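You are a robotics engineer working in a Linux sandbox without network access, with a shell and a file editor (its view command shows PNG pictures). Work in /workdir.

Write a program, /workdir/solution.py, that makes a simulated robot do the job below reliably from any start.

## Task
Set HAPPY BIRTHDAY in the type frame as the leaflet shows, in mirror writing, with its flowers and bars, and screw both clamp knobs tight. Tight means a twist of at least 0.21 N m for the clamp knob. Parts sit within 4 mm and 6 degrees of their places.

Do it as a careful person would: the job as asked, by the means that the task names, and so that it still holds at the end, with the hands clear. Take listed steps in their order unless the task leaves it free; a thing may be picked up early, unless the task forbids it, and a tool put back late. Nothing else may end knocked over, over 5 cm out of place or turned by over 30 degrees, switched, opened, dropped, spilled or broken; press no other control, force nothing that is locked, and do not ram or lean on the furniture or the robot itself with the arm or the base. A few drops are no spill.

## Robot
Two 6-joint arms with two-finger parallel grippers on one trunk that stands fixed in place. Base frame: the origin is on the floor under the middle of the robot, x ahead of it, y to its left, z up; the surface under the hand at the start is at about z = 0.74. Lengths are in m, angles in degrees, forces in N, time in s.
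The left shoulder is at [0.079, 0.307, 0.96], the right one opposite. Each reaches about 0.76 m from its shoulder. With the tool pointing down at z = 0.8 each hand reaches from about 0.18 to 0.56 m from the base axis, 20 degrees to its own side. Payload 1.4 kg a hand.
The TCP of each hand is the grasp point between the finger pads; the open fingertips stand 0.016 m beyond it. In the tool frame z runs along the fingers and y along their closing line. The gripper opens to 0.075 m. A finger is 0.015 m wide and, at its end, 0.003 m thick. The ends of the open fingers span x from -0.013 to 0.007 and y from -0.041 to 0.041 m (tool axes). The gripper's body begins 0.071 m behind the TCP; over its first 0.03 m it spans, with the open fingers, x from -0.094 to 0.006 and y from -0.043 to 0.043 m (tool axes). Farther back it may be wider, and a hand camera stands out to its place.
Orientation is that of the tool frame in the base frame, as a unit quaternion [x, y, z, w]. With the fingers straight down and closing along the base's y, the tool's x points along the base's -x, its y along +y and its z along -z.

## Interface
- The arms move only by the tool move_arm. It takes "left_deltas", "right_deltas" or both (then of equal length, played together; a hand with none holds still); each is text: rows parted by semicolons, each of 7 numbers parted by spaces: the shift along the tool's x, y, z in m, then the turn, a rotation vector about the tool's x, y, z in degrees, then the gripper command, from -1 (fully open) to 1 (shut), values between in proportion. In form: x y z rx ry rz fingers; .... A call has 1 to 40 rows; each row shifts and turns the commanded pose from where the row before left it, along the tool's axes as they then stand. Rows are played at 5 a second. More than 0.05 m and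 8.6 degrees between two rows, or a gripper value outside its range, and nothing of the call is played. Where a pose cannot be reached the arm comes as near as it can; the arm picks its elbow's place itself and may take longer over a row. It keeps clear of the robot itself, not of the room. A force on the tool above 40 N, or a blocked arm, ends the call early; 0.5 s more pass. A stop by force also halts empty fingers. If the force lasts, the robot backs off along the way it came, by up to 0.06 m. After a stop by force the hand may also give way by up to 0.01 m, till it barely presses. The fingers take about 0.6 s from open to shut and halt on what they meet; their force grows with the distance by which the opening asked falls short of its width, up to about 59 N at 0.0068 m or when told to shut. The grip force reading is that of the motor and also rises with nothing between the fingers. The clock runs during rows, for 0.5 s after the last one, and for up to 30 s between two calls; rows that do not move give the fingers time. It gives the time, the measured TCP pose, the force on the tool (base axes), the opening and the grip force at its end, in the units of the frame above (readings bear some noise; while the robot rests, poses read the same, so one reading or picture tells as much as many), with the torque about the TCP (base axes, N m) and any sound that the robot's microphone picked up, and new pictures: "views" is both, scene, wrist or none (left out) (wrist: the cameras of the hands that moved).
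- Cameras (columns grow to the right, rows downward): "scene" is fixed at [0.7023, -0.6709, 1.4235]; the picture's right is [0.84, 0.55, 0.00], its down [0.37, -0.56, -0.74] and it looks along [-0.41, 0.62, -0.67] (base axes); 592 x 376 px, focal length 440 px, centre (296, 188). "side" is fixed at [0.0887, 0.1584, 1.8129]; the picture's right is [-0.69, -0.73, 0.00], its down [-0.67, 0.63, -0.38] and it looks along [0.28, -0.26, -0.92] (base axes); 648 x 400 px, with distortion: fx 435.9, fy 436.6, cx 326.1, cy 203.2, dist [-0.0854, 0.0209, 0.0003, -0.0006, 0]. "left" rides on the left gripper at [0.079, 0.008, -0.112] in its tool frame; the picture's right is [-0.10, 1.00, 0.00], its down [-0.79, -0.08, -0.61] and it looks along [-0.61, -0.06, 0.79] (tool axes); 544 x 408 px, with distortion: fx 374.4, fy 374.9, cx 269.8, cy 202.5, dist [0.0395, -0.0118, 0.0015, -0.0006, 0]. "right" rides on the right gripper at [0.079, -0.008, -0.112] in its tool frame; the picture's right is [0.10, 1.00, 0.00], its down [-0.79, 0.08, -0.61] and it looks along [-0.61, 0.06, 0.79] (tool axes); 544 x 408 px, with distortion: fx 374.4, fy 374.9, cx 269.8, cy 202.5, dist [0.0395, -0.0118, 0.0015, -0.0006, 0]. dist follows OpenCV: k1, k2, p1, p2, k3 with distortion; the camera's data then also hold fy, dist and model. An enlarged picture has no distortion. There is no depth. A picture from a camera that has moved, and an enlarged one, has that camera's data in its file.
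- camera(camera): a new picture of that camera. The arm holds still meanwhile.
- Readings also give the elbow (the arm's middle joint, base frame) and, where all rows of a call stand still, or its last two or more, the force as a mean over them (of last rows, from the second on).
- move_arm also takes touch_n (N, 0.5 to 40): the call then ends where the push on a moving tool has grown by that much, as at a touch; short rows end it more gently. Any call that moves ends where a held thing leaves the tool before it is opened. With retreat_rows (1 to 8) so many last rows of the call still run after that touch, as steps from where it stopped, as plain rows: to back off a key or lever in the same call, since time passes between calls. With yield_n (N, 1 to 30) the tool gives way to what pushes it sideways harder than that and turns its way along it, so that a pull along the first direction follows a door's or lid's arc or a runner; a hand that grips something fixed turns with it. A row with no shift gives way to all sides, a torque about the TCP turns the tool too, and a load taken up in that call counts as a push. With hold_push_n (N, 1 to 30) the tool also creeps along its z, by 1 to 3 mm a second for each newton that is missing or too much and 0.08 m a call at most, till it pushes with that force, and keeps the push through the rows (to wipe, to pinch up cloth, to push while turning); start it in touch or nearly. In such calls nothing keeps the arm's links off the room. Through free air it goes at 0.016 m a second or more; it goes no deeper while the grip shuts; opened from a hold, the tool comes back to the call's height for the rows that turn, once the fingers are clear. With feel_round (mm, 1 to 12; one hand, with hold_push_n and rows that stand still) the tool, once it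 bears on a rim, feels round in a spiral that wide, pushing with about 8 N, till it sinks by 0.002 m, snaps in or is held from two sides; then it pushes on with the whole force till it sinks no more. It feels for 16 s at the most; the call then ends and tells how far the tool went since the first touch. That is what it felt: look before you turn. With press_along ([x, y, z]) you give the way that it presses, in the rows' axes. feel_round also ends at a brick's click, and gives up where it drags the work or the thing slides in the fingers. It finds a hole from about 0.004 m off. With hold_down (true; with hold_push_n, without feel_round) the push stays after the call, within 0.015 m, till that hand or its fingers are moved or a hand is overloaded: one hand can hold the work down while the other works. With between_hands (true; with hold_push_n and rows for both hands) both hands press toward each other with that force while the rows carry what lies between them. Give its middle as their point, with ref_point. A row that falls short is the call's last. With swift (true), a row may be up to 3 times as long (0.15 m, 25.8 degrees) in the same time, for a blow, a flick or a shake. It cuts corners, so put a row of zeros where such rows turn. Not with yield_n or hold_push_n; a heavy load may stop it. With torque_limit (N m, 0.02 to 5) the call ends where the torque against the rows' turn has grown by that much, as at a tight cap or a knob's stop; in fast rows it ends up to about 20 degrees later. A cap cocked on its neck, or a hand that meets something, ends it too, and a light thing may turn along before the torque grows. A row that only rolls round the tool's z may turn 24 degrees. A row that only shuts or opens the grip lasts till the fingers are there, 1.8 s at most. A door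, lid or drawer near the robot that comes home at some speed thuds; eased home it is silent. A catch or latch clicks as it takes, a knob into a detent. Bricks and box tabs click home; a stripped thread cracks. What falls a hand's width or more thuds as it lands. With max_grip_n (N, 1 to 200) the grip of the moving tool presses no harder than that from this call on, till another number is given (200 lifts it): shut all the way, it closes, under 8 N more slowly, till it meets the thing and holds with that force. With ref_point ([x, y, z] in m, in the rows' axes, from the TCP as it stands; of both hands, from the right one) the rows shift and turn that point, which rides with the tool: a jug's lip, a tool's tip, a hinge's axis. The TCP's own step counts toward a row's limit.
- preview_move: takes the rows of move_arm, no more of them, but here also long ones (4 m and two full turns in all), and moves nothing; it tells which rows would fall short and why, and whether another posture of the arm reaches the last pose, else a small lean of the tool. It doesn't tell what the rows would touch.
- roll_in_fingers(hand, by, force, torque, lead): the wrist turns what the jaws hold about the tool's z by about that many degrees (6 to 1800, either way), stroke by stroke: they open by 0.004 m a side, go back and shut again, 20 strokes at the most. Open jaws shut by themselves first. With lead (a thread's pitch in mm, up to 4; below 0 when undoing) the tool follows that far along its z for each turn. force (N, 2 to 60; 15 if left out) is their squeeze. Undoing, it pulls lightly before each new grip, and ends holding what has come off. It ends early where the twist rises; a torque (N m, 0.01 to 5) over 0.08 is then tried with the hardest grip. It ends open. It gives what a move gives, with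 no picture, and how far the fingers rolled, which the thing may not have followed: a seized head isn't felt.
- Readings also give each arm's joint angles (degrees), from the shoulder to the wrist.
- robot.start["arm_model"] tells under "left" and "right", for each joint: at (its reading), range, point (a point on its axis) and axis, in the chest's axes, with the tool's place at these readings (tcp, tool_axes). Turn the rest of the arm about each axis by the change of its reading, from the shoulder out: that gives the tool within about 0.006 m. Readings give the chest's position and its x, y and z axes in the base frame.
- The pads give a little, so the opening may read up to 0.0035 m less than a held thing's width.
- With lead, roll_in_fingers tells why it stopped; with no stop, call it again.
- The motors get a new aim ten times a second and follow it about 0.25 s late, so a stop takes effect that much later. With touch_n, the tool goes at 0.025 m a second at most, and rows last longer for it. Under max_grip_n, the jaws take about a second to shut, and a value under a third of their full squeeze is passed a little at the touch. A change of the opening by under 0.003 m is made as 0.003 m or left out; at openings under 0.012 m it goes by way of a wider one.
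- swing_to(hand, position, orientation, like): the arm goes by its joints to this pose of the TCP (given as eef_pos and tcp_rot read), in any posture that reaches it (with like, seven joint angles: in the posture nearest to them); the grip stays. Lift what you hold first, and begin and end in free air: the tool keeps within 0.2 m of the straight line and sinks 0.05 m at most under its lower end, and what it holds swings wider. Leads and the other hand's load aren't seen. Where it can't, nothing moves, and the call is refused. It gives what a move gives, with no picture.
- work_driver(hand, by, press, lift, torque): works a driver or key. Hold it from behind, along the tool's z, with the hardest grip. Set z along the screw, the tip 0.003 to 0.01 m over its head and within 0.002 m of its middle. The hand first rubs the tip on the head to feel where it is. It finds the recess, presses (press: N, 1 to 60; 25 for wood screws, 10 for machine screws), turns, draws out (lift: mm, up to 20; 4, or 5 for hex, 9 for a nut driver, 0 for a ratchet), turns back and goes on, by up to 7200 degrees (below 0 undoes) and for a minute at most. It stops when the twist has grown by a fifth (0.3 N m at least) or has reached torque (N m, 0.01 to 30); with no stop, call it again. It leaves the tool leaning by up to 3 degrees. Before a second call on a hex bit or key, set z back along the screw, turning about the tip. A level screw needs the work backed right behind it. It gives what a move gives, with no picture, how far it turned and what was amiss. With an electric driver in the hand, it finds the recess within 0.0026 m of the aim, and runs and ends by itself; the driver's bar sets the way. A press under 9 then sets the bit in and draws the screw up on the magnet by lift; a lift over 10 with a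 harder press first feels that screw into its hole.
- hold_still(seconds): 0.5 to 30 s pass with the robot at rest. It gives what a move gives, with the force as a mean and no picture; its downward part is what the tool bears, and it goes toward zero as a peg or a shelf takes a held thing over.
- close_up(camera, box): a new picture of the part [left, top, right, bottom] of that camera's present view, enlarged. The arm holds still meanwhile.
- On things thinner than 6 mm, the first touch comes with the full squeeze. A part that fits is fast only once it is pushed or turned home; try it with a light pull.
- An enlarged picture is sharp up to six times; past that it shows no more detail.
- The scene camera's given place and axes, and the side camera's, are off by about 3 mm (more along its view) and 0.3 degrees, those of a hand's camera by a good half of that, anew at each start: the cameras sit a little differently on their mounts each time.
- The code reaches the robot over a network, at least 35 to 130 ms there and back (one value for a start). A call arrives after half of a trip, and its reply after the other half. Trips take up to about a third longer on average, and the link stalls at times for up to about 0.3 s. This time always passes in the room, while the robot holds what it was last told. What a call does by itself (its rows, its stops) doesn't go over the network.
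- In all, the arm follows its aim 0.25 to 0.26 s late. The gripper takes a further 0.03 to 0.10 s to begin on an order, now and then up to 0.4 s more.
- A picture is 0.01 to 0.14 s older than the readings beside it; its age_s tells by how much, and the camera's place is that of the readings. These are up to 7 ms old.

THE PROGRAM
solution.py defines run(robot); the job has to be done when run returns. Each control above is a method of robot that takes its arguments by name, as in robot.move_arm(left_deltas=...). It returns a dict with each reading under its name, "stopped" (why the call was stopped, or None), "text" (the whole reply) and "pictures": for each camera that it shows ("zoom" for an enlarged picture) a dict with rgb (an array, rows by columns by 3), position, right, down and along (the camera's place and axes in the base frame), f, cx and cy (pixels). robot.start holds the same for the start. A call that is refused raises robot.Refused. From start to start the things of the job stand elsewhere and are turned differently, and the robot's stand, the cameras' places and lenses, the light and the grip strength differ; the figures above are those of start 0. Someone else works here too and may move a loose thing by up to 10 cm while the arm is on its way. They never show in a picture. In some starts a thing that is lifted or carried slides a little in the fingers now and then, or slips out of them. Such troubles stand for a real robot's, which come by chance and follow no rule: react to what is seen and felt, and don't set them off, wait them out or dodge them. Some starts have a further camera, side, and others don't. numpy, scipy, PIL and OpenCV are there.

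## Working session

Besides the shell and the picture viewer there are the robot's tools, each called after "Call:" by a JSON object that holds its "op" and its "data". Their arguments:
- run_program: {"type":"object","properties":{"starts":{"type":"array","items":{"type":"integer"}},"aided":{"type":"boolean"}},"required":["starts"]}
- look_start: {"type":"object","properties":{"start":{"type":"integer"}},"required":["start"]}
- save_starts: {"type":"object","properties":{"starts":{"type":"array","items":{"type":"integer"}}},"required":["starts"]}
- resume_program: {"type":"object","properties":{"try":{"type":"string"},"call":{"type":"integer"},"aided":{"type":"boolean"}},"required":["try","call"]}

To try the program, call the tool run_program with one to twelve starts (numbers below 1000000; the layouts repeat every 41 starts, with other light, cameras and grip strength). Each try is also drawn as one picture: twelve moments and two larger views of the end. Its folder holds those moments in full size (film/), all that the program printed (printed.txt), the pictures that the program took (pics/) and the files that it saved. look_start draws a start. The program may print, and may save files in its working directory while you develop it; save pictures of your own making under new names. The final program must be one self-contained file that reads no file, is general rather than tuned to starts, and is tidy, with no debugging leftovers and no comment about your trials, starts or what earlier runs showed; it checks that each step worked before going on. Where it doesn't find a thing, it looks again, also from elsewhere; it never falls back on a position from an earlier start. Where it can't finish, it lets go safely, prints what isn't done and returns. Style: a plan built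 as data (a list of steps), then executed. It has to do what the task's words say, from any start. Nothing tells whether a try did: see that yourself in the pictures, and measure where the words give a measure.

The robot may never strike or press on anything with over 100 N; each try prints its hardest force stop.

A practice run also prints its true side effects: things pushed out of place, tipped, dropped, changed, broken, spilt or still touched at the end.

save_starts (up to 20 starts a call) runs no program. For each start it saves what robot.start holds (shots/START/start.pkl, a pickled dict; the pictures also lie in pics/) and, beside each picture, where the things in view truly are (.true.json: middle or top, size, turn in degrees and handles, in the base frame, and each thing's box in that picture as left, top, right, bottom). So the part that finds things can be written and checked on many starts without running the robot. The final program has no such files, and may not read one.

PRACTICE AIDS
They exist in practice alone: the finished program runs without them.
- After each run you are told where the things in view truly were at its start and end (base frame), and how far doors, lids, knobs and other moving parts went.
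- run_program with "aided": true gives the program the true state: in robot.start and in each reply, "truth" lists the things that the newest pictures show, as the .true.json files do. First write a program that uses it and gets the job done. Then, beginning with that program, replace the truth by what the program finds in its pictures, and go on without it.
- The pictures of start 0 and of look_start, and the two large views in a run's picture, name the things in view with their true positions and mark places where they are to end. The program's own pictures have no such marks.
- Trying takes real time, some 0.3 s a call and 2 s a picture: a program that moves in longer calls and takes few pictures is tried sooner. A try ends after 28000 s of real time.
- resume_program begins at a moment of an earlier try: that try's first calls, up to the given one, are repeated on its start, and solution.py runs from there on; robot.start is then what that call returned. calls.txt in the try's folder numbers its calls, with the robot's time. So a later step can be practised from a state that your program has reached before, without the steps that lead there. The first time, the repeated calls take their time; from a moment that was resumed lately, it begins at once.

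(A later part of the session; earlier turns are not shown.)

```bash
cd /workdir; cat src/d_world.py
```

```text
# ---------------------------------------------------------------- what is where

MOUNT, ZERO, FLEX, LASH, LENS, LOCAL = range(6)
ARM_DOUBT = np.array([spread(3, 1), np.array([1.5, 1.5, 2, 2.5, 2.5, 3]) * DEG, np.array([0, .06, .06, .3, .3, .3]) * DEG,
                      np.full(6, 0.05 * DEG), spread(1.7, 0.2), np.full(6, 0.08 * DEG)])
PLAY = np.array([0.17, 0.05, 0.04, 0.09, 0.1, 0.07]) * DEG
LYING_FLAT = np.r_[20 * MM, 20 * MM, 0.15 * MM, 0.15 * DEG, 0.15 * DEG, 30 * DEG]
ROWS = ('*HAPPY*', 'BIRTHDAY')
STOCK = Counter(''.join(ROWS), bar=2, clamp=1, knob=2)
LEAST_SHARE = {'frame': 0.45, 'clamp': 0.55, 'bar': 0.65, 'knob': 0.5, **dict.fromkeys(WIDTH, 0.6)}
WEIGHT = {'bar': 0.3, 'knob': 0.5, 'clamp': 1.5}
GATE, TABLE_FRONT = 35, 0.235


@dataclass(eq=False)
class Thing:
    kind: str
    T: np.ndarray
    merit: float = 0.0
    missed: int = 0
    placed: bool = False
    place: np.ndarray = None
    failures: tuple = ()

    @property
    def sure(self):
        return self.placed or (self.merit > LEAST_SHARE[self.kind] + 0.08 and not self.missed)

    @property
    def shape(self):
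        return SHAPES[self.kind]

    @property
    def middle(self):
        return apply(self.T, self.shape.middle)

    @property
    def solids(self):
        return self.shape.solids.at(self.T)


def likenesses(kind, T, near):
    """Of the poses in which a thing at T looks the same, the one most like near."""
    if kind == 'knob':
        return T @ turn(heading(inv(T) @ near) * Z)
    return T @ turn(np.pi * Z) if kind in TWO_WAYS and T[:3, 0] @ near[:3, 0] < 0 else T


def convincing(kind, fit, least_shown, hemmed_in=False):
    """Whether a fit shows the thing. Among other wood, a block shows little but its letter."""
    return (fit is not None and (fit.share > LEAST_SHARE[kind] or (hemmed_in and kind in WIDTH and fit.telling > 0.72))
            and fit.shown > least_shown and fit.count >= 15)


class World:
    """A Kalman filter over the poses of the things and the errors of the arms and their cameras."""

    def __init__(self):
        self.cov, self.slots, self.errors = np.zeros((0, 0)), {}, {}
        self.things, self.frame, self.easel, self.grey, self.joints = [], None, Solids([]), {}, {}
        self.frame_guess, self.found_at, self.held, self.paper = None, [], dict.fromkeys(SIDE), np.zeros((0, 3))
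        for hand in SIDE:
            self.errors[hand] = np.zeros((6, 6))
            self.errors[hand][LASH] = PLAY
            self.renew(hand, ARM_DOUBT.ravel())

    def renew(self, key, doubt):
        """Forget how sure the filter was about key."""
        if key not in self.slots:
            self.slots[key] = len(self.cov) + np.arange(len(doubt))
            self.cov = np.pad(self.cov, (0, len(doubt)))
        i = self.slots[key]
        self.cov[i], self.cov[:, i] = 0, 0
        self.cov[i, i] = doubt ** 2

    def add(self, thing, doubt=LYING_FLAT):
        if thing not in self.things:
            self.things.append(thing)
        self.renew(thing, doubt)
        return thing

    def remove(self, thing):
        if thing not in self.things:
            return
        self.things.remove(thing)
        gone = self.slots.pop(thing)
        self.cov = np.delete(np.delete(self.cov, gone, 0), gone, 1)
        self.slots = {key: i - 6 * (i[0] > gone[0]) for key, i in self.slots.items()}

    def loosen(self, thing, mm, degrees):
        i = self.slots[thing][[0, 1, 5]]
        self.cov[i, i] += np.array([mm * MM, mm * MM, degrees * DEG]) ** 2

    def loose(self, kind):
        return [thing for thing in self.things if thing.kind == kind and thing.sure and not thing.placed]

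    def lacking(self):
        return STOCK - Counter(thing.kind for thing in [*self.things, *self.held.values()] if thing and thing.sure)

    def in_frame(self, T):
        return inv(self.frame.T) @ T

    def load(self, hand):
        return WEIGHT.get(self.held[hand].kind, 0.1) if self.held[hand] else 0.0

    def solids(self, without=(), near=None, within=0.0):
        return Solids.join([self.easel] + [thing.solids for thing in self.things if thing not in without and (
            near is None or np.linalg.norm(thing.T[:2, 3] - near[:2]) < within + thing.shape.radius)])

    @property
    def cruise(self):
        """The height at which the hand and its load pass over everything on the table."""
        return max([TABLE + STUD_TOP] + [apply(thing.T, thing.shape.corners)[:, 2].max() for thing in self.things]) + 14 * MM

    def floor(self, p):
        inside = self.frame is not None and (abs(apply(inv(self.frame.T), p)[:2]) < INSIDE).all()
        return TABLE + BED * inside

    # The arms as they truly stand.

    def note_joints(self, hand, q, lash):
        if hand in self.joints:
            moved = abs(q - self.joints[hand][0])
            keep = np.exp(-moved.max() / (15 * DEG)) * np.where(moved > 0.15 * DEG, 0.85, 0.99)
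            i = self.slots[hand].reshape(6, 6)[LOCAL]
            self.errors[hand][LOCAL] *= keep
            self.cov[i] *= keep[:, None]
            self.cov[:, i] *= keep
            self.cov[i, i] += ARM_DOUBT[LOCAL] ** 2 * (1 - keep ** 2)
        self.joints[hand] = q, lash

    def mount(self, hand):
        return nudge(shift(shoulder(hand)), self.errors[hand][MOUNT]) @ shift(-shoulder(hand))

    def bends(self, hand, q, lash):
        e = self.errors[hand]
        return e[ZERO] + e[FLEX] * weight_torques(hand, q, self.load(hand)) - e[LASH] * lash + e[LOCAL]

    def angles(self, hand):
        q, lash = self.joints[hand]
        return q + self.bends(hand, q, lash)

    def tool(self, hand):
        return self.mount(hand) @ fk(hand, self.angles(hand))

    def angles_for(self, hand, T):
        return ik(hand, inv(self.mount(hand)) @ T)

    def strain(self, hand, T):
        q = self.angles_for(hand, T)
        read = q - self.errors[hand][ZERO]
        gap = stand_gap(fk(hand, read))
        cost = strain(read) + (np.maximum(0, 0.025 - gap) / 0.007) ** 2
        return np.where((q[..., 2] > BEND + 12 * DEG) & (gap > 0.004), cost, np.inf)

    def lens(self, hand):
        return nudge(HAND_CAMERA[hand], self.errors[hand][LENS])

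    def aim(self, view):
        """Give the view its camera's pose; return how that pose depends on the filter's state."""
        hand = view.hand
        tool, (q, lash) = self.tool(hand), self.joints[hand]
        view.T = tool @ self.lens(hand)
        J = carry(view.eye - tool[:3, 3]) @ jacobian(hand, self.angles(hand))
        return np.hstack([carry(view.eye - shoulder(hand)), J, J * weight_torques(hand, q, self.load(hand)), -J * lash,
                          np.kron(np.eye(2), tool[:3, :3]), J])

    # Learning from pictures.

    def relation(self, view, thing):
        """State indices, their effect on the pose in which the view sees the thing, and that pose's covariance."""
        J = self.aim(view)
        J = np.hstack([np.eye(6), -carry(thing.T[:3, 3] - view.eye) @ J])
        i = np.r_[self.slots[thing], self.slots[view.hand]]
        return i, J, J @ self.cov[np.ix_(i, i)] @ J.T

    def absorb(self, view, thing, fit):
        """Take a fit in, unless it disagrees with what is known."""
        i, J, S = self.relation(view, thing)
        sight, rough = thing.middle - view.eye, {'knob': 3, 'clamp': 2}.get(thing.kind, 1)
        noise = np.diag(spread(0.15 * rough, 0.15 * rough * MM / thing.shape.radius / DEG) ** 2)
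        noise[:3, :3] += np.outer(sight, sight) * (0.15 * rough * MM / thing.shape.radius) ** 2
        r = offset(thing.T, likenesses(thing.kind, fit.T, thing.T))
        r = r + np.linalg.solve(fit.info + np.diag(spread(100, 60) ** -2), fit.pull)
        gain = np.linalg.solve(np.eye(6) + fit.info @ (S + noise), fit.info)
        if r @ gain @ r > GATE:
            return False
        cross = self.cov[:, i] @ J.T
        step = cross @ gain @ r
        self.cov -= cross @ ((gain + gain.T) / 2) @ cross.T
        for key, slot in self.slots.items():
            if isinstance(key, Thing):
                key.T = nudge(key.T, step[slot])
            else:
                self.errors[key] += step[slot].reshape(self.errors[key].shape)
        self.aim(view)
        thing.missed = 0
        if thing.kind not in WIDTH or unit(view.eye - thing.middle)[2] > LEGIBLE:
            thing.merit = max(thing.merit, fit.share * fit.shown * min(1, 0.4 + 0.6 * view.detail(thing.middle)))
        return True

    def balance(self, view):
        """Balance a view's colours on the bare table."""
        pixels = grid(*[np.linspace(4, n - 5, 40) for n in view.size])
        points = view.on_plane(pixels, TABLE)
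        bare = ((points[:, :2] > (0.28, -0.5)) & (points[:, :2] < (0.7, 0.5))).all(1) & (view.sample(view.free, pixels) > 0)
        bare[bare] = ~self.solids().hide(points[bare], view.eye, 5 * MM)
        if bare.sum() > 60 or view.hand not in self.grey:
            self.grey[view.hand] = np.median(view.sample(view.rgb, pixels[bare] if bare.any() else pixels), 0) + 1.0
        view.balance(self.grey[view.hand])

    def around(self, T, kind, without):
        return self.solids([*without, *(t for t in self.things if t.missed)], T[:3, 3], SHAPES[kind].radius + 0.06)

    def track(self, view, thing, most_play):
        """Fit a known thing near where it is expected; return whether it was there."""
        far = view.detail(thing.middle) < 0.4 and np.linalg.norm(thing.middle - view.eye) > 0.23
        if far or view.shows(apply(thing.T, thing.shape.edges[:, :3])).sum() < 30:
            return False
        S = self.relation(view, thing)[2]
        play = 2.5 * np.sqrt(S.diagonal()[:3].max() + S[5, 5] * thing.shape.radius ** 2)
        if play > most_play:
            return False
        fit = fit_edges(view, thing.shape, thing.T, 2 * S + np.diag(spread(0.4, 0.3 * MM / thing.shape.radius / DEG) ** 2), play,
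                        self.around(thing.T, thing.kind, [thing]))
        least_shown = (0.25 if play < 5 * MM else 0.5) * (0.4 if thing.shape.radius > 0.05 else 1)
        return convincing(thing.kind, fit, least_shown, thing.placed) and self.absorb(view, thing, fit)

    def track_loosely(self, view, things, slots, doubt):
        """The things that can be tracked with this much more doubt about part of the state, which is kept only if there are any."""
        before = self.cov.copy()
        self.cov[slots, slots] += doubt ** 2
        found = {thing for thing in things if self.track(view, thing, 25 * MM)}
        self.cov = self.cov if found else before
        return found

    def fit_freely(self, view, thing):
        """The pose in which the view shows a thing if it need not lie flat; None if it is not there."""
        tilt = min(10 * DEG, 4 * MM / thing.shape.radius)
        doubt = self.relation(view, thing)[2] + np.diag(np.r_[2 * MM, 2 * MM, 4 * MM, tilt, tilt, tilt / 2] ** 2)
        fit = fit_edges(view, thing.shape, thing.T, doubt, 8 * MM, self.around(thing.T, thing.kind, [thing]))
        return fit.T if convincing(thing.kind, fit, 0.3, thing.placed) else None

    def fit_guess(self, view, kind, T, aimed, rivals):
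        """Fit a guess that was made for the table's height, with the camera thought to be at aimed."""
        top = SHAPES[kind].corners[:, 2].max()
        T = view.T @ inv(aimed) @ T
        pixel = view.pixels(apply(T, top * Z)[None])
        floor = self.floor(view.on_plane(pixel, TABLE + BED + top)[0])
        T = flat(*view.on_plane(pixel, floor + top)[0, :2], heading(T), floor)
        play = 4 * MM if kind in WIDTH else 9 * MM
        probe = self.add(Thing(kind, T), np.r_[play / 2, play / 2, LYING_FLAT[2:5], 4 * DEG])
        S = self.relation(view, probe)[2]
        self.remove(probe)
        fit = fit_edges(view, SHAPES[kind], T, S + np.diag(spread(0.5, 0.5) ** 2), play, self.around(T, kind, rivals))
        if fit is not None and kind in LONG:
            fit.share = min(fit.share, fit.telling + 0.1)
        return fit

    def take_guess(self, view, options, aimed, seen, only_known):
        """Fit the best of these (score, kind, pose) guesses at one spot, and match it with a known thing or add it."""
        spot = (view.T @ inv(aimed) @ options[0][2])[:3, 3]
        rivals = [t for t in self.things if t is not self.frame and np.linalg.norm(t.T[:2, 3] - spot[:2]) < 0.018]
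        if any(t in seen for t in rivals):
            return
        fits = [(score, kind, self.fit_guess(view, kind, T, aimed, rivals)) for score, kind, T in options
                if score > max(0.66, options[0][0] - 0.1)]
        fits = [(score + fit.share, kind, fit) for score, kind, fit in fits if convincing(kind, fit, 0.85 if kind in WIDTH else 0.5 if kind in LONG else 0.7)]
        if not fits:
            return
        _, kind, fit = max(fits, key=lambda entry: entry[0])
        spot = fit.T[:3, 3]
        known = [t for t in self.things if t.kind == kind and t not in seen and np.linalg.norm(t.T[:3, 3] - spot) < 0.08]
        thing = next((t for t in sorted(known, key=lambda t: np.linalg.norm(t.T[:3, 3] - spot)) if self.absorb(view, t, fit)), None)
        if thing is None:
            if only_known or (kind in WIDTH and unit(view.eye - spot)[2] < LEGIBLE + 0.05):
                return
            if any(t.placed or (t.kind != kind and t.merit > fit.share and not t.missed) for t in rivals):
                return
            thing = self.add(Thing(kind, flat(*spot[:2], heading(fit.T), self.floor(spot))))
            if not self.absorb(view, thing, fit):
                return self.remove(thing)
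            for rival in rivals:
                self.remove(rival)
        seen.add(thing)

    def find_bars(self, view, kind, seen):
        size, aimed = BAR if kind == 'bar' else CLAMP, view.T

        def wanted(points):
            return ~self.easel.hide(points, view.eye, 0.01) & (self.frame.solids.gap(points - 0.01 * Z) > 0.002)

        for T in find_rectangles(view, 0.7 * size[2], [size[:2]], np.arange(0, 180, 3) * DEG, kind == 'bar', wanted):
            top = apply(T, grid(np.linspace(-0.07, 0.07, 15), [-0.003, 0.003], [0.7 * size[2]]))
            shown = top[view.shows(top) & ~self.easel.hide(top, view.eye, 0.01)]
            if len(shown) < 14 or Solids.join(t.solids for t in self.things if t in seen or t.placed).gap(top).min() < 0:
                continue
            _, red, yellow = tints(view.sample(view.colour, view.pixels(shown)))
            on_table = top[:, 0].min() > self.frame.T[0, 3] - TABLE_FRONT
            if on_table and np.mean(red > 0.2 if kind == 'bar' else (red < 0.2) & (yellow < 0.25)) > 0.8:
                self.take_guess(view, [(0.7, kind, T @ shift(x * MM * X)) for x in (0, -15, 15, -30, 30, -45, 45)], aimed, seen, False)

    def find_frame(self, view):
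        """Seek the frame. Its parallel edges also fit a rail's width off, so it is taken only once it wins clearly."""
        def fits(guesses):
            found = [fit_edges(view, SHAPES['frame'], T, np.diag(spread(6, 2) ** 2), 7 * MM, Solids([])) for T in guesses]
            return sorted((fit for fit in found if fit is not None and fit.shown > 0.45), key=lambda fit: -fit.share)

        outlines, turns = [2 * INSIDE, 2 * (INSIDE + RAIL)], np.arange(-15, 16, 2.5) * DEG
        found = fits(find_rectangles(view, RAIL_TOP, outlines, turns, False, lambda p: abs(p[:, 1]) < 0.4)[:3])
        found = found and fits(found[0].T @ shift(d * RAIL) for d in grid([-1, 0, 1], [-1, 0, 1], [0]))
        if found and found[0].share > 0.6:
            best = found[0]
            self.frame_guess = flat(*best.T[:2, 3], heading(best.T))
            rivals = [fit.share for fit in found if np.linalg.norm(offset(fit.T, best.T)[:2]) > RAIL / 2]
            if best.shown > 0.5 and best.share > 0.14 + max(rivals + [0.62]):
                self.frame = self.add(Thing('frame', self.frame_guess, placed=True))
                if not self.absorb(view, self.frame, best):
                    self.frame = self.remove(self.frame)

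    def observe(self, view):
        """Learn from a balanced view; return the things that it showed."""
        seen = set()

        def track_all(most_play):
            for thing in sorted(self.things, key=lambda t: (t is not self.frame, -view.detail(t.middle))):
                if thing not in seen and self.track(view, thing, most_play):
                    seen.add(thing)

        def wanted(point):
            known = Solids.join(t.solids for t in self.things if t in seen or t.placed)
            return not self.easel.hide(point[None], view.eye, 0.015)[0] and known.gap(point[None] - 0.008 * Z)[0] > 0.002

        track_all(10 * MM)
        if not seen:
            seen |= self.track_loosely(view, self.things, self.slots[view.hand].reshape(6, 6)[LOCAL, 3:5], 0.8 * DEG)
        for only_known in (True, False, False)[len(seen) > 1:]:
            aimed = view.T
            for options in find_small_things(view, wanted):
                self.take_guess(view, options, aimed, seen, only_known)
            track_all(25 * MM)
            if not only_known and np.linalg.norm(offset(aimed, view.T)[3:]) < DEG:
                break
        if self.frame is None:
            self.find_frame(view)
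        else:
            self.weed(view, seen)
            self.note_paper(view)
        return seen

    def weed(self, view, seen):
        """Seek the things that may have been nudged, note those that are gone, seek the long ones anew, and forget what is not there."""
        for thing in [t for t in self.things if seen and t not in seen and t.sure and (t.kind in WIDTH or not t.placed)]:
            seen |= self.track_loosely(view, [thing], self.slots[thing][[0, 1, 5]], np.array([1, 1, 0.7 / thing.shape.radius]) * 2.5 * MM)
        for thing in [t for t in self.things if t not in seen and not t.placed]:
            top = apply(thing.T, thing.shape.corners[thing.shape.corners[:, 2] > 0.01] * [1.1, 1.1, 1])
            clear = view.shows(top) & ~self.around(thing.T, thing.kind, [thing]).hide(top, view.eye, 0)
            thing.missed += bool(seen) and clear.mean() > 0.8 and view.detail(thing.middle) > 0.9
        for kind in LONG:
            if kind in self.lacking():
                self.find_bars(view, kind, seen)
        for thing in [t for t in self.things if t.missed > 1 or (not t.sure and STOCK[t.kind] and not self.lacking()[t.kind])]:
            self.remove(thing)

    def note_paper(self, view):
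        """Remember the points on the table where the view shows the printed card."""
        above = view.from_above(TABLE, 5 * MM, 0.4)
        if above is not None:
            points, colour, seen = above
            _, red, yellow = tints(colour)
            points = points[cv2.morphologyEx((seen & (red > 0.06) & (yellow < 0.12)).astype(np.uint8), cv2.MORPH_OPEN, np.ones((7, 7))) > 0]
            points = points[~Solids.join([self.easel, self.frame.solids]).hide(points, view.eye, 0.02)]
            self.paper = np.unique(np.vstack([self.paper, (points / (4 * MM)).round() * 4 * MM]), axis=0)

    def wood(self, view):
        """Points on the table where the view shows wood or brass."""
        above = view.from_above(TABLE, 5 * MM, 0.15)
        if above is None:
            return np.zeros((0, 3))
        points, colour, seen = above
        _, red, yellow = tints(colour)
        warm = (seen & (red + yellow > 0.28) & (yellow > 0.04) & (red > 0.08)).astype(np.uint8)
        wide = cv2.dilate(cv2.morphologyEx(warm, cv2.MORPH_OPEN, np.ones((12, 12))), np.ones((5, 5)))
        points = points[cv2.erode(warm, np.ones((2, 2))) > wide]
        return points[~self.easel.hide(points, view.eye, 0.02)]

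    def strays(self, sightings):
        """Of the wood seen from each eye, the points that no sure thing accounts for; and the places of the unsure things."""
        known = Solids.join(thing.solids for thing in self.things if thing.sure)
        return np.vstack([points[~known.hide(points, eye, 0.024 * (eye[2] - TABLE))] for eye, points in sightings]
                         + [apply(t.T, t.shape.corners) for t in self.things if not t.sure and self.lacking()[t.kind]])
```

```bash
cd /workdir; cat src/f_plan.py
```

```text
# ---------------------------------------------------------------- choosing a grip and a way in

TIP = np.array([0.001, 0, FINGERTIP])
FINGER_BODY = Solids.around(FINGER[:8], FINGER[4:])
RELAY_COST, SWITCH_COST, TURN_COST = 7, 1, 25


@dataclass
class Grip:
    """The tool's pose in a thing's own axes, and the thing's width between the fingers.

    A rough grip may turn the thing against the pads, and only serves to take it to a better place on the table.
    """
    T: np.ndarray
    width: float
    cost: float
    rough: bool = False


@dataclass
class Seat:
    """Where a thing goes, in the frame's axes: poses in free air, poses in touch, and how it lies when let go.

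    The fingers open by release each, and then shove it that far toward the far rail.
    """
    clear: list
    touch: list
    home: np.ndarray
    release: float
    axis: np.ndarray = None
    shove: float = 0.0
    stud: bool = False


@dataclass
class Stroke:
    """The shut fingers of a hand, turned as T, go from start to end, aiming lower by press; that moves a thing by way."""
    cost: float
    hand: str = None
    T: np.ndarray = None
    start: np.ndarray = None
    end: np.ndarray = None
    way: np.ndarray = None
    press: float = 0.0


@dataclass
class Move:
    """A thing at T is taken to a seat, or, with none, to wherever its grasp then allows."""
    cost: float
    thing: Thing
    T: np.ndarray
    hand: str
    grip: Grip
    seat: Seat
    opening: float = None


def distrust(tool, failed, width=20 * DEG):
    """A cost for turning the hand much as it was in these poses, in which it failed."""
    return sum(5 * np.exp(-(offset(tool, T)[3:] ** 2).sum() / width ** 2) for T in failed)


def gripping_faces(kind):
    """For each way to close on an upright thing: the turn, the width, places along it (mm) and the fingertips' height."""
    if kind == 'knob':
        return [(yaw * DEG, 2 * KNOB_RADIUS, [0], KNOB_HEAD + 2 * MM) for yaw in range(0, 180, 15)]
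    if kind == 'clamp':
        return [(0, HANDLE[1], [0], CLAMP[2] + 6 * MM), (np.pi / 2, HANDLE[0], [0], CLAMP[2] + 5 * MM)]
    if kind == 'bar':
        return [(0, BAR[1], [0, -20, 20, -40, 40], 7 * MM)]
    return [(0, DEPTH, [0, -2, -4], WOOD - 9.5 * MM), (np.pi / 2, WIDTH[kind], [0], WOOD - 11 * MM)]


def exact_grips(kind):
    slide = 20 if kind == 'bar' else 3
    return [Grip(downward([x * MM, 0, z], yaw + back, lean * DEG) @ shift(-TIP), width, ((lean - 12) / 25) ** 2 + (x / slide) ** 2 / 2)
            for yaw, width, places, z in gripping_faces(kind) for x, back, lean in itertools.product(places, (0, np.pi), range(-10, 45, 10))]


def pinch_lines(kind):
    """The ways across a thing that is not round, however it lies: the line, the width and its middle."""
    middle = SHAPES[kind].middle
    if kind == 'clamp':
        return ([(axis, HANDLE @ axis, (CLAMP[2] + HANDLE[2] / 2) * Z) for axis in (X, Y)]
                + [(axis, CLAMP @ axis, [x, 0, CLAMP[2] / 2]) for axis in (Y, Z) for x in (-0.025, 0.025)])
    if kind == 'bar':
        return [(axis, BAR @ axis, middle + x * X) for axis in (Y, Z) for x in (0, -0.035, 0.035)]
    return [(X, WIDTH[kind], middle), (Y, DEPTH, middle), (Z, RELIEF, middle)]


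def squared(grasp, kind, width):
    """A rough grasp once the pads have turned the thing flat against them; the opening tells which faces they hold."""
    line = grasp[1, :3]
    level = unit(line * [1, 1, 0])
    options = [(level, width)] if kind == 'knob' else [(axis * np.copysign(1, axis @ line), across) for axis, across, _ in pinch_lines(kind)]
    if kind in WIDTH:
        options.append((level, np.hypot(WIDTH[kind], DEPTH) - 2 * MM))
    axis, _ = min(options, key=lambda option: abs(option[1] - width - MM) / (8 * MM) - option[0] @ line)
    spin = np.cross(grasp[:3, :3] @ axis, Y)
    return turn(unit(spin + 1e-12) * np.arccos(min(1, axis @ line)), TIP) @ grasp


def rough_grips(kind):
    faces = [(*face, 0) for face in gripping_faces(kind)]
    skews, tilts = [0] if kind == 'knob' else [0, -8, 8, -16, 16], [0, -12, 12]
    if kind in WIDTH:
        faces = [(yaw, width, [0, 6 - (WIDTH[kind] + DEPTH - width) / 2 / MM], z, 0) for yaw, width, _, z, _ in faces]
        faces += [(s * np.arctan2(WIDTH[kind], DEPTH), np.hypot(WIDTH[kind], DEPTH), [0], WOOD - 9 * MM, 2) for s in (-1, 1)]
        faces += [(0, DEPTH, [0], WOOD - 4.5 * MM, 3)]
    elif kind != 'knob':
        width = (BAR if kind == 'bar' else CLAMP)[1]
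        faces += [(0, width, [-66, -52, 52, 66] + [-32, 32] * (kind == 'clamp'), 8 * MM, 0)]
        skews, tilts = [0, -4, 4], [0, -10, 10, -20, 20, -28, 28]
    options = []
    for yaw, width, places, z, cost in faces:
        for x, back, skewed, tilt, lean in itertools.product(places, (0, 180), skews, tilts, [*range(-35, 45, 7), 46, 50]):
            past = 6 * np.sin(lean * DEG) * (kind == 'knob')
            T = (flat(0, 0, yaw + back * DEG, z + max(0, abs(tilt) - 12) * 0.15 * MM) @ flat((x + past) * MM, 0, skewed * DEG, 0)
                 @ turn(tilt * DEG * X) @ downward(np.zeros(3), 0, lean * DEG))
            awry = (skewed / 12) ** 2 + (tilt / 9) ** 2 + abs(x) / 4 if kind in WIDTH else (skewed / 3) ** 2 + (tilt / 12) ** 2 + abs(x) / 30
            options.append(Grip(T @ shift(-TIP), width + 0.2 * MM * (abs(skewed) + abs(tilt)), cost + awry + (lean / 40) ** 2, True))
    return options


def any_grips(thing):
    """Grips for a thing that lies anyhow, in groups that differ only in how deep the fingers reach."""
    R, groups = thing.T[:3, :3], []
    if thing.kind == 'knob':
        level = np.arctan2(R[2, 1], R[2, 0]) + np.pi / 2
        lines = [(rot((level + a * DEG) * Z)[:, 0], 2 * KNOB_RADIUS, (KNOB_HEAD + KNOB_TOP) / 2 * Z) for a in range(0, 180, 45)]
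    else:
        lines = pinch_lines(thing.kind)
    for (axis, width, centre), sign, lean in itertools.product(lines, (1, -1), (-36, -28, -15, 0, 15, 30, 40, 46, 52)):
        if abs(R[2] @ axis) < 0.72:
            down = unit(axis * (R[2] @ axis) - R[2])
            T = pose(np.c_[np.cross(sign * axis, down), sign * axis, down], centre) @ turn(-lean * DEG * Y)
            groups.append([Grip(T @ shift(depth * MM * Z - TIP), width, cost + (lean / 50) ** 2, True)
                           for depth, cost in ((4, 0), (1, 1), (-2.5, 4), (-6, 9))])
    return groups


GRIPS = {kind: exact_grips(kind) for kind in STOCK}


def block_seat(x, y, gap, height, shove):
    """A block goes in tipped back, so that the far finger clears the bar, and slides up to its right neighbour."""
    home = flat(x - 1.5 * MM, y, -np.pi / 2, BED)
    tipped = turn(-20 * DEG * Y, home[:3, 3] - DEPTH / 2 * X) @ home
    clear, touch = [(0, gap, 24 * MM), (0, gap, height)], [(0, -3 * MM, height), (0, -2.5 * MM, -MM)]
    return Seat(*[[shift(p) @ tipped for p in points] for points in (clear, touch)], shift(1.5 * MM * X) @ home, 7 * MM, X, shove)


def bar_seat(x, gap, shove):
    """A bar goes in right end first, slides up to the side rail and is levelled."""
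    home = flat(x - gap, 0, np.pi / 2, BED)
    corner = home[:3, 3] - [BAR[1] / 2, INSIDE[1] - 1 * MM, 0]
    clear, touch = [(0, 5, 24, 5), (0, 5, 3, 5)], [(0, -4, 2, 5), (0, -3.5, -1, 0)]
    return Seat(*[[shift(np.array(p[:3]) * MM) @ turn(p[3] * DEG * X, corner) @ turn(-15 * DEG * Y, corner) @ home for p in points]
                  for points in (clear, touch)], shift(gap * bool(shove) * X) @ home, 3.5 * MM, X, shove)


def clamp_seat(x):
    """The clamp bar is slid up level to the type, above the studs' posts, then goes down like a spacing bar."""
    home = flat(x, 0, np.pi / 2, BED)
    corner = home[:3, 3] - [0, INSIDE[1] - 1 * MM, 0]
    back = (STUDS[0, 0] + 2.3 * MM - x + CLAMP[1] / 2) / 2 / MM
    clear = [(back, 5, 30, 0), (back, 5, 17, 0)]
    touch = [(3.5, 5, 16, 0), (2, 5, -0.5, 4.8), (1.5, -5, 0, 4.8), (1.5, -4.5, -2, 0)]
    return Seat(*[[shift(np.array(p[:3]) * MM) @ turn(p[3] * DEG * X, corner) @ home for p in points] for points in (clear, touch)],
                home, 3 * MM)


def knob_seat(stud, yaw=0.0):
    """A knob is brought over its stud and pressed lightly onto it."""
    top = flat(*stud, yaw, STUD_TOP)
    return Seat([shift(z * MM * Z) @ top for z in (10, 3)], [shift(-8 * MM * Z) @ top], shift(-3 * MM * Z) @ top, 6 * MM, stud=True)


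def table_seat(home, held=None):
    """A place on the table; the thing may be let go tilted, as held, to drop back on its face."""
    held = home if held is None else held
    return Seat([shift(10 * MM * Z) @ held], [shift(-1.5 * MM * Z) @ held], home, 6 * MM)


class Planner:
    def __init__(self, world):
        self.world, self.failed_grips = world, []

    def awkwardness(self, points):
        """How far these points lie outside the part of the table where the hands work well."""
        hemmed = np.maximum(0, 0.075 - self.world.easel.gap(points * [1, 1, 0] + (TABLE + 0.07) * Z))
        return np.maximum(0, remoteness(points) - 0.55) + np.maximum(0, 0.28 - points[:, 0]) + hemmed

    def crowding(self, tools, openings, thing):
        """A cost for the hand's nearness to anything but this thing at these poses."""
        world, gap = self.world, 1.0
        centre = tools[-1][:3, 3]
        room = world.solids([thing], centre, 0.2)
        corners = np.vstack([apply(t.T, t.shape.corners) for t in world.things if t is not thing])
        corners = corners[np.linalg.norm(corners - centre, axis=1) < 0.08]
        for T, opening in itertools.product(tools, openings):
            points = apply(T, hand_points(opening))
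            body = points[:len(HAND_POINTS)]
            local = apply(inv(T), corners)
            local[:, 1] = abs(local[:, 1]) - opening / 2
            gap = min(gap, room.gap(points).min(), points[:, 2].min() - TABLE, body[:, 2].min() - TABLE - 0.008,
                      room.gap(body).min() - 0.005, FINGER_BODY.gap(local).min(initial=1))
        return np.inf if gap < -2 * MM else (max(0, 3.5 * MM - gap) / (1.5 * MM)) ** 2

    def taking(self, T, grip, thing):
        """The cost of the hand's way down to a thing at T, and how wide it opens for that."""
        tools = [raised(T @ grip.T, z) for z in (0.02, 0.01, 0)]
        options, shut = [], self.crowding(tools[2:], [grip.width], thing)
        for spare, cost in ((0.018, 0), (0.011, 2), (0.007, 6)):
            if not options or min(options)[0] > cost:
                options.append((max(shut, self.crowding(tools, [grip.width + spare], thing)) + cost, grip.width + spare))
        return min(options)

    def putting(self, seat, grip, thing):
        frame = self.world.frame.T
        last = seat.touch[-1]
        rest = pose(last[:3, :3], last[:3, 3] + (seat.home[:3, 3] - last[:3, 3]) * [0, 1, 0] + MM * Z)
        return max(self.crowding([frame @ T @ grip.T for T in seat.clear], [grip.width], thing),
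                   self.crowding([frame @ rest @ grip.T], [grip.width, grip.width + 2 * seat.release], thing))

    def reach(self, hand, poses, options):
        """Strain of the arm for each of the thing's poses (first axes) and grips (last axis), there and above."""
        tools = poses[..., None, :, :] @ np.array([grip.T for grip in options])
        return np.maximum(self.world.strain(hand, tools), self.world.strain(hand, raised(tools, 0.03)))

    def swivel(self, hand, stud, tool):
        """The longest clockwise turn, from one heading to another, of a knob on this stud with the tool so placed on it."""
        yaws = np.arange(360, -360, -4) * DEG
        poses = self.world.frame.T @ np.array([flat(*stud, yaw, POST_TOP + 8 * MM) for yaw in yaws])
        costs = self.reach(hand, poses, [Grip(tool, 0, 0)])[:, 0]
        run = max((list(run) for free, run in itertools.groupby(range(len(yaws)), lambda k: costs[k] < 4) if free), key=len, default=[0])
        return yaws[run[0]], yaws[run[-1]]

    def final_grips(self, hand, thing, seat):
        """The cost of each grip for bringing the thing into its seat with this hand."""
        options, frame = GRIPS[thing.kind], self.world.frame.T
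        if seat.stud:
            leans = {round(grip.T[2, 0], 3): grip.T for grip in options}
            sweeps = {lean: -np.diff(self.swivel(hand, seat.home[:2, 3], T))[0] for lean, T in leans.items()}
            return np.array([20 / sweep + 4 * abs(grip.T[2, 0]) if (sweep := sweeps[round(grip.T[2, 0], 3)]) > 1 else np.inf for grip in options])
        costs = 2 * self.reach(hand, frame @ np.array(seat.clear + seat.touch), options).max(0)
        for k, grip in enumerate(options):
            if seat.axis is not None and abs((seat.home @ grip.T)[:3, 1] @ seat.axis) < 0.9:
                costs[k] = np.inf
            if np.isfinite(costs[k]):
                costs[k] += grip.cost + self.putting(seat, grip, thing) + distrust(grip.T, self.failed_grips, 12 * DEG)
        return costs

    def seat_cost(self, kind, seat):
        return min(self.final_grips(hand, Thing(kind, None), seat).min() for hand in SIDE)

    def free_spots(self, thing):
        """Poses on the table, among the other things, with room around them."""
        world = self.world
        area = ConvexHull([t.T[:2, 3] for t in world.things] + world.found_at).equations
        spots = grid(np.arange(0.2, 0.7, 0.025), np.arange(-0.5, 0.55, 0.025), [TABLE])
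        spots = spots[(spots[:, :2] @ area[:, :2].T + area[:, 2]).max(1) < -0.005]
        room = world.solids([thing])
        gaps = room.gap(spots + 4 * MM * Z)
        poses = np.array([flat(x, y, yaw) for (x, y, _), yaw in
                          itertools.product(spots[gaps >= min(0.036, np.percentile(gaps, 90))], np.arange(0, 360, 30) * DEG)])
        if thing.shape.radius > 0.05:
            gaps = np.array([room.gap(apply(T, np.linspace([-0.085, 0, 0.004], [0.085, 0, 0.004], 9))).min() for T in poses])
            poses = poses[gaps >= min(0.024, np.percentile(gaps, 98))]
        return poses

    def relays(self, thing, T, hand, options, spots, onward):
        """Moves of a thing at T to one of these spots, from each of which it costs onward to go on."""
        costs = self.reach(hand, T, options) + [grip.cost for grip in options]
        moves = []
        for k in np.flatnonzero(np.isfinite(costs)):
            totals = costs[k] + onward + self.reach(hand, spots, [options[k]])[:, 0] + 4 * np.linalg.norm(spots[:, :3, 3] - T[:3, 3], axis=1)
            moves += [Move(RELAY_COST + totals[i], thing, T, hand, options[k], table_seat(self.world.in_frame(spots[i])))
                      for i in np.argsort(totals)[:12:4] if np.isfinite(totals[i])]
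        return moves

    def plan(self, things, seat, busy):
        """The best next move for one of these things: into the seat, or to a place on the table that suits it better."""
        kind = things[0].kind
        final = {hand: self.final_grips(hand, things[0], seat) + SWITCH_COST * (hand != busy) for hand in SIDE}
        options, moves = GRIPS[kind], []
        starts = [(thing, thing.T @ turn(yaw * Z)) for thing in things for yaw in (0, np.pi)[:1 + (kind in TWO_WAYS)]]
        for (thing, T), hand in itertools.product(starts, SIDE):
            costs = self.reach(hand, T, options) + final[hand]
            moves += [Move(cost, thing, T, hand, grip, seat) for cost, grip in zip(costs, options) if np.isfinite(cost)]
        best, least = self.cheapest(moves, seat), min(costs.min() for costs in final.values())
        if best is None or best.cost > RELAY_COST + least:
            spots = self.free_spots(things[0])
            onward = np.min([(self.reach(hand, spots, options) + final[hand]).min(1) for hand in SIDE], 0)
            moves = [move for (thing, T), hand in itertools.product(starts, SIDE) for move in self.relays(thing, T, hand, options, spots, onward)]
            best = self.cheapest(moves, seat, best)
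        if best is None or best.cost > 3 * RELAY_COST + least:
            best = self.cheapest([move for thing in things for move in self.rough_moves(thing, 2.5 * RELAY_COST + least)], seat, best)
        return best

    def rough_moves(self, thing, onward=0.0):
        options, moves = rough_grips(thing.kind), []
        for hand in SIDE:
            costs = self.reach(hand, thing.T, options) + [grip.cost for grip in options]
            moves += [Move(costs[k] + onward, thing, thing.T, hand, options[k], None) for k in np.argsort(costs)[:200] if np.isfinite(costs[k])]
        return moves

    def set_downs(self, thing, hand, grip, spots, here):
        """Seats on the table for a thing in this grip, with their costs: the nearer to upright it comes to lie, the cheaper."""
        seats, kind = [], thing.kind
        bother = 4 * np.linalg.norm(spots[:, :3, 3] - here, axis=1) + 200 * self.awkwardness(spots[:, :3, 3])
        for rank, R in attitudes(kind):
            tilts = [a * R @ grip.T[:3, 1] for a in (0, -12, 12, -22, 22)] + [a * X for a in (-38, 38) if kind == 'bar' and not rank]
            for tilt in tilts:
                held = lying(kind, rot(tilt * DEG) @ R)
                tool = held @ grip.T
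                if tool[2, 2] < -0.55 and apply(tool, HAND_POINTS)[:, 2].min() > 0.01:
                    costs = self.reach(hand, spots @ held, [grip])[:, 0] + bother + TURN_COST * rank + tilt @ tilt / 11 ** 2
                    seats += [(costs[i], table_seat(self.world.in_frame(spots[i]) @ lying(kind, R), self.world.in_frame(spots[i]) @ held))
                              for i in np.argsort(costs)[:20:4] if np.isfinite(costs[i])]
        return seats

    def righting(self, thing):
        """The best move to bring a fallen thing to the table, upright or nearer to it."""
        moves, spots = [], self.free_spots(thing)
        for group, hand in itertools.product(any_grips(thing), SIDE):
            costs = self.reach(hand, thing.T, group) + [grip.cost for grip in group]
            totals = [cost + self.taking(thing.T, grip, thing)[0] if np.isfinite(cost) else cost for cost, grip in zip(costs, group)]
            k = np.argmin(totals)
            if np.isfinite(totals[k]):
                moves += [Move(costs[k] + cost, thing, thing.T, hand, group[k], seat)
                          for cost, seat in self.set_downs(thing, hand, group[k], spots, thing.middle)]
        return self.cheapest(moves, None)

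    def cheapest(self, moves, seat, best=None):
        """The best of these moves once the room for the hand is reckoned in."""
        for move in sorted(moves, key=lambda move: move.cost):
            if best is not None and move.cost > best.cost:
                break
            extra, move.opening = self.taking(move.T, move.grip, move.thing)
            extra += distrust(move.T @ move.grip.T, move.thing.failures[1:])
            relay = move.seat is not None and move.seat is not seat and np.isfinite(extra)
            move.cost += extra + (self.putting(move.seat, move.grip, move.thing) if relay else 0)
            if move.cost < (best.cost if best else np.inf):
                best = move
        return best

    def takeable(self, thing):
        """The least cost of gripping a thing where it lies."""
        options = GRIPS[thing.kind]
        moves = [Move(cost, thing, thing.T, hand, grip, None) for hand in SIDE
                 for cost, grip in zip(self.reach(hand, thing.T, options), options) if np.isfinite(cost)]
        return getattr(self.cheapest(moves, None), 'cost', np.inf)

    def best_stroke(self, strokes, touched):
        """The best of these strokes once the room for the hand is reckoned in."""
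        best, at_start = Stroke(np.inf), {}
        for stroke in sorted(strokes, key=lambda stroke: stroke.cost):
            key = stroke.T.tobytes()
            if stroke.cost < best.cost and key not in at_start:
                at_start[key] = self.crowding([shift(stroke.start + z * Z) @ stroke.T for z in (0.015, 0)], [0], touched)
            stroke.cost += at_start.get(key, 0)
            if touched and stroke.cost < best.cost:
                stroke.cost += distrust(stroke.T, touched.failures[1:])
                stroke.cost += self.crowding([shift(share * stroke.end - 2 * MM * Z) @ stroke.T for share in (0.5, 1)], [0], touched)
            best = min(best, stroke, key=lambda stroke: stroke.cost)
        return best

    def stroke_strain(self, hand, turns, *places):
        """The arm's greatest strain with each of these turns at these places."""
        tools = np.array([turns] * len(places))
        for stack, place in zip(tools, places):
            stack[:, :3, 3] += place
        return self.world.strain(hand, tools).max(0)

    def pushing(self, start, end):
        way = unit(end - start)
        turns = np.array([turn(-tilt * np.cross(Z, way)) @ downward(np.zeros(3), np.arctan2(way[1], way[0]) + yaw, lean) @ shift(-TIP)
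                          for tilt, yaw, lean in grid([10, 20, 30, 40], [-90, 0, 90, 180], range(-10, 45, 10)) * DEG])
        return self.best_stroke([Stroke(cost + 3 * (1 + T[2, 2]), hand, T, start, end) for hand in SIDE
                                 for cost, T in zip(self.stroke_strain(hand, turns, start, end, start + 0.025 * Z), turns)], None)

    def free_ways(self, thing):
        """For each direction in which a thing can slide to a handier place: the way, and a cost that falls with the gain."""
        room, paper, ways = self.world.solids([thing]), KDTree(self.world.paper), []
        rim = apply(thing.T, thing.shape.edges[:, :3]) * [1, 1, 0] + (TABLE + 3 * MM) * Z
        least = min(4 * MM, room.gap(rim).min() - MM)
        for yaw in np.arange(0, 360, 10) * DEG:
            steps = np.arange(1, 7)[:, None] * 7 * MM * rot(yaw * Z)[:, 0]
            free = np.array(list(itertools.takewhile(lambda way: room.gap(rim + way).min() > least, steps))).reshape(-1, 3)
            gains = self.awkwardness(thing.middle[None]) - self.awkwardness(thing.middle + free)
            shoves = np.cumsum([paper.query(rim + way)[0].min() < 7 * MM for way in free])
            costs = [200 * max(0, 0.02 - room.gap(rim + way).min()) + 4 * shove - 400 * gain for way, shove, gain in zip(free, shoves, gains)]
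            ways += [(way, cost) for way, cost, gain in zip(free, costs, gains) if cost == min(costs) and gain > 8 * MM]
        return ways

    def hooks(self, thing, yaw):
        """Poses of the shut hand, reaching along this heading, in which its fingertips lie just over a thing's far rim."""
        ahead, fingers = rot(yaw * Z)[:, 0], hand_points(0)[len(HAND_POINTS):]
        column = thing.middle + np.arange(40)[:, None] * MM * Z
        line = column[thing.solids.gap(column) < 0][-2] + np.arange(90)[:, None] * MM * ahead
        rim, heights, poses = line[thing.solids.gap(line) < 0][-1], np.arange(-10, 16)[:, None, None] * MM * Z, []
        for lean, roll in grid([30, 40, 46, 50, 54, 57, 60, 63, 66], [0, -45, 45, -75, 75, -90, 90]) * DEG:
            T = downward(rim, yaw, lean) @ turn(roll * Z) @ shift(-TIP)
            T = shift((4 * MM - ((apply(T, fingers[fingers[:, 2] > FINGERTIP - MM]) - rim) @ ahead).min()) * ahead) @ T
            points = apply(T, fingers[fingers[:, 2] > -0.03]) + heights
            free = (thing.solids.gap(points.reshape(-1, 3)).reshape(len(heights), -1).min(1) > 0) & (points[..., 2].min(1) > TABLE + 5 * MM)
            poses += [shift(height) @ T for height in heights[free][:1, 0]]
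        return np.array([T for T in poses if apply(T, HAND_POINTS)[:, 2].min() > TABLE + 8 * MM]).reshape(-1, 4, 4)

    def drawing(self, thing):
        """The best stroke to draw a thing to a handier place by leaning on its far rim, without tipping it."""
        strokes, ways, extents = [], self.free_ways(thing), np.ptp(thing.shape.corners, axis=0)
        tall, press = abs(thing.T[2, :3]) @ extents, (12 + 8 * WEIGHT.get(thing.kind, 0)) * MM
        for hand, aside in itertools.product(SIDE, np.arange(-40, 41, 10) * DEG):
            out = thing.middle - shoulder(hand)
            yaw = np.arctan2(out[1], out[0]) + aside
            turns = self.hooks(thing, yaw) if np.hypot(*out[:2]) < 0.77 else ()
            for way, gain in ways if len(turns) else ():
                askew = np.arccos(np.clip(-unit(way) @ rot(yaw * Z)[:, 0], -1, 1)) / (25 * DEG)
                tipping = 1.5 * (tall * abs(unit(way) @ thing.T[:3, :3]) / extents).max() ** 6
                start, end = 2 * MM * Z, way + 5 * MM * unit(way)
                costs = self.stroke_strain(hand, turns, start, end, 0.03 * Z) + gain + askew ** 2 + tipping
                strokes += [Stroke(cost, hand, T, start, end, way, press) for cost, T in zip(costs, turns) if np.isfinite(cost) and askew < 2.5]
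        return self.best_stroke(strokes, thing)
```

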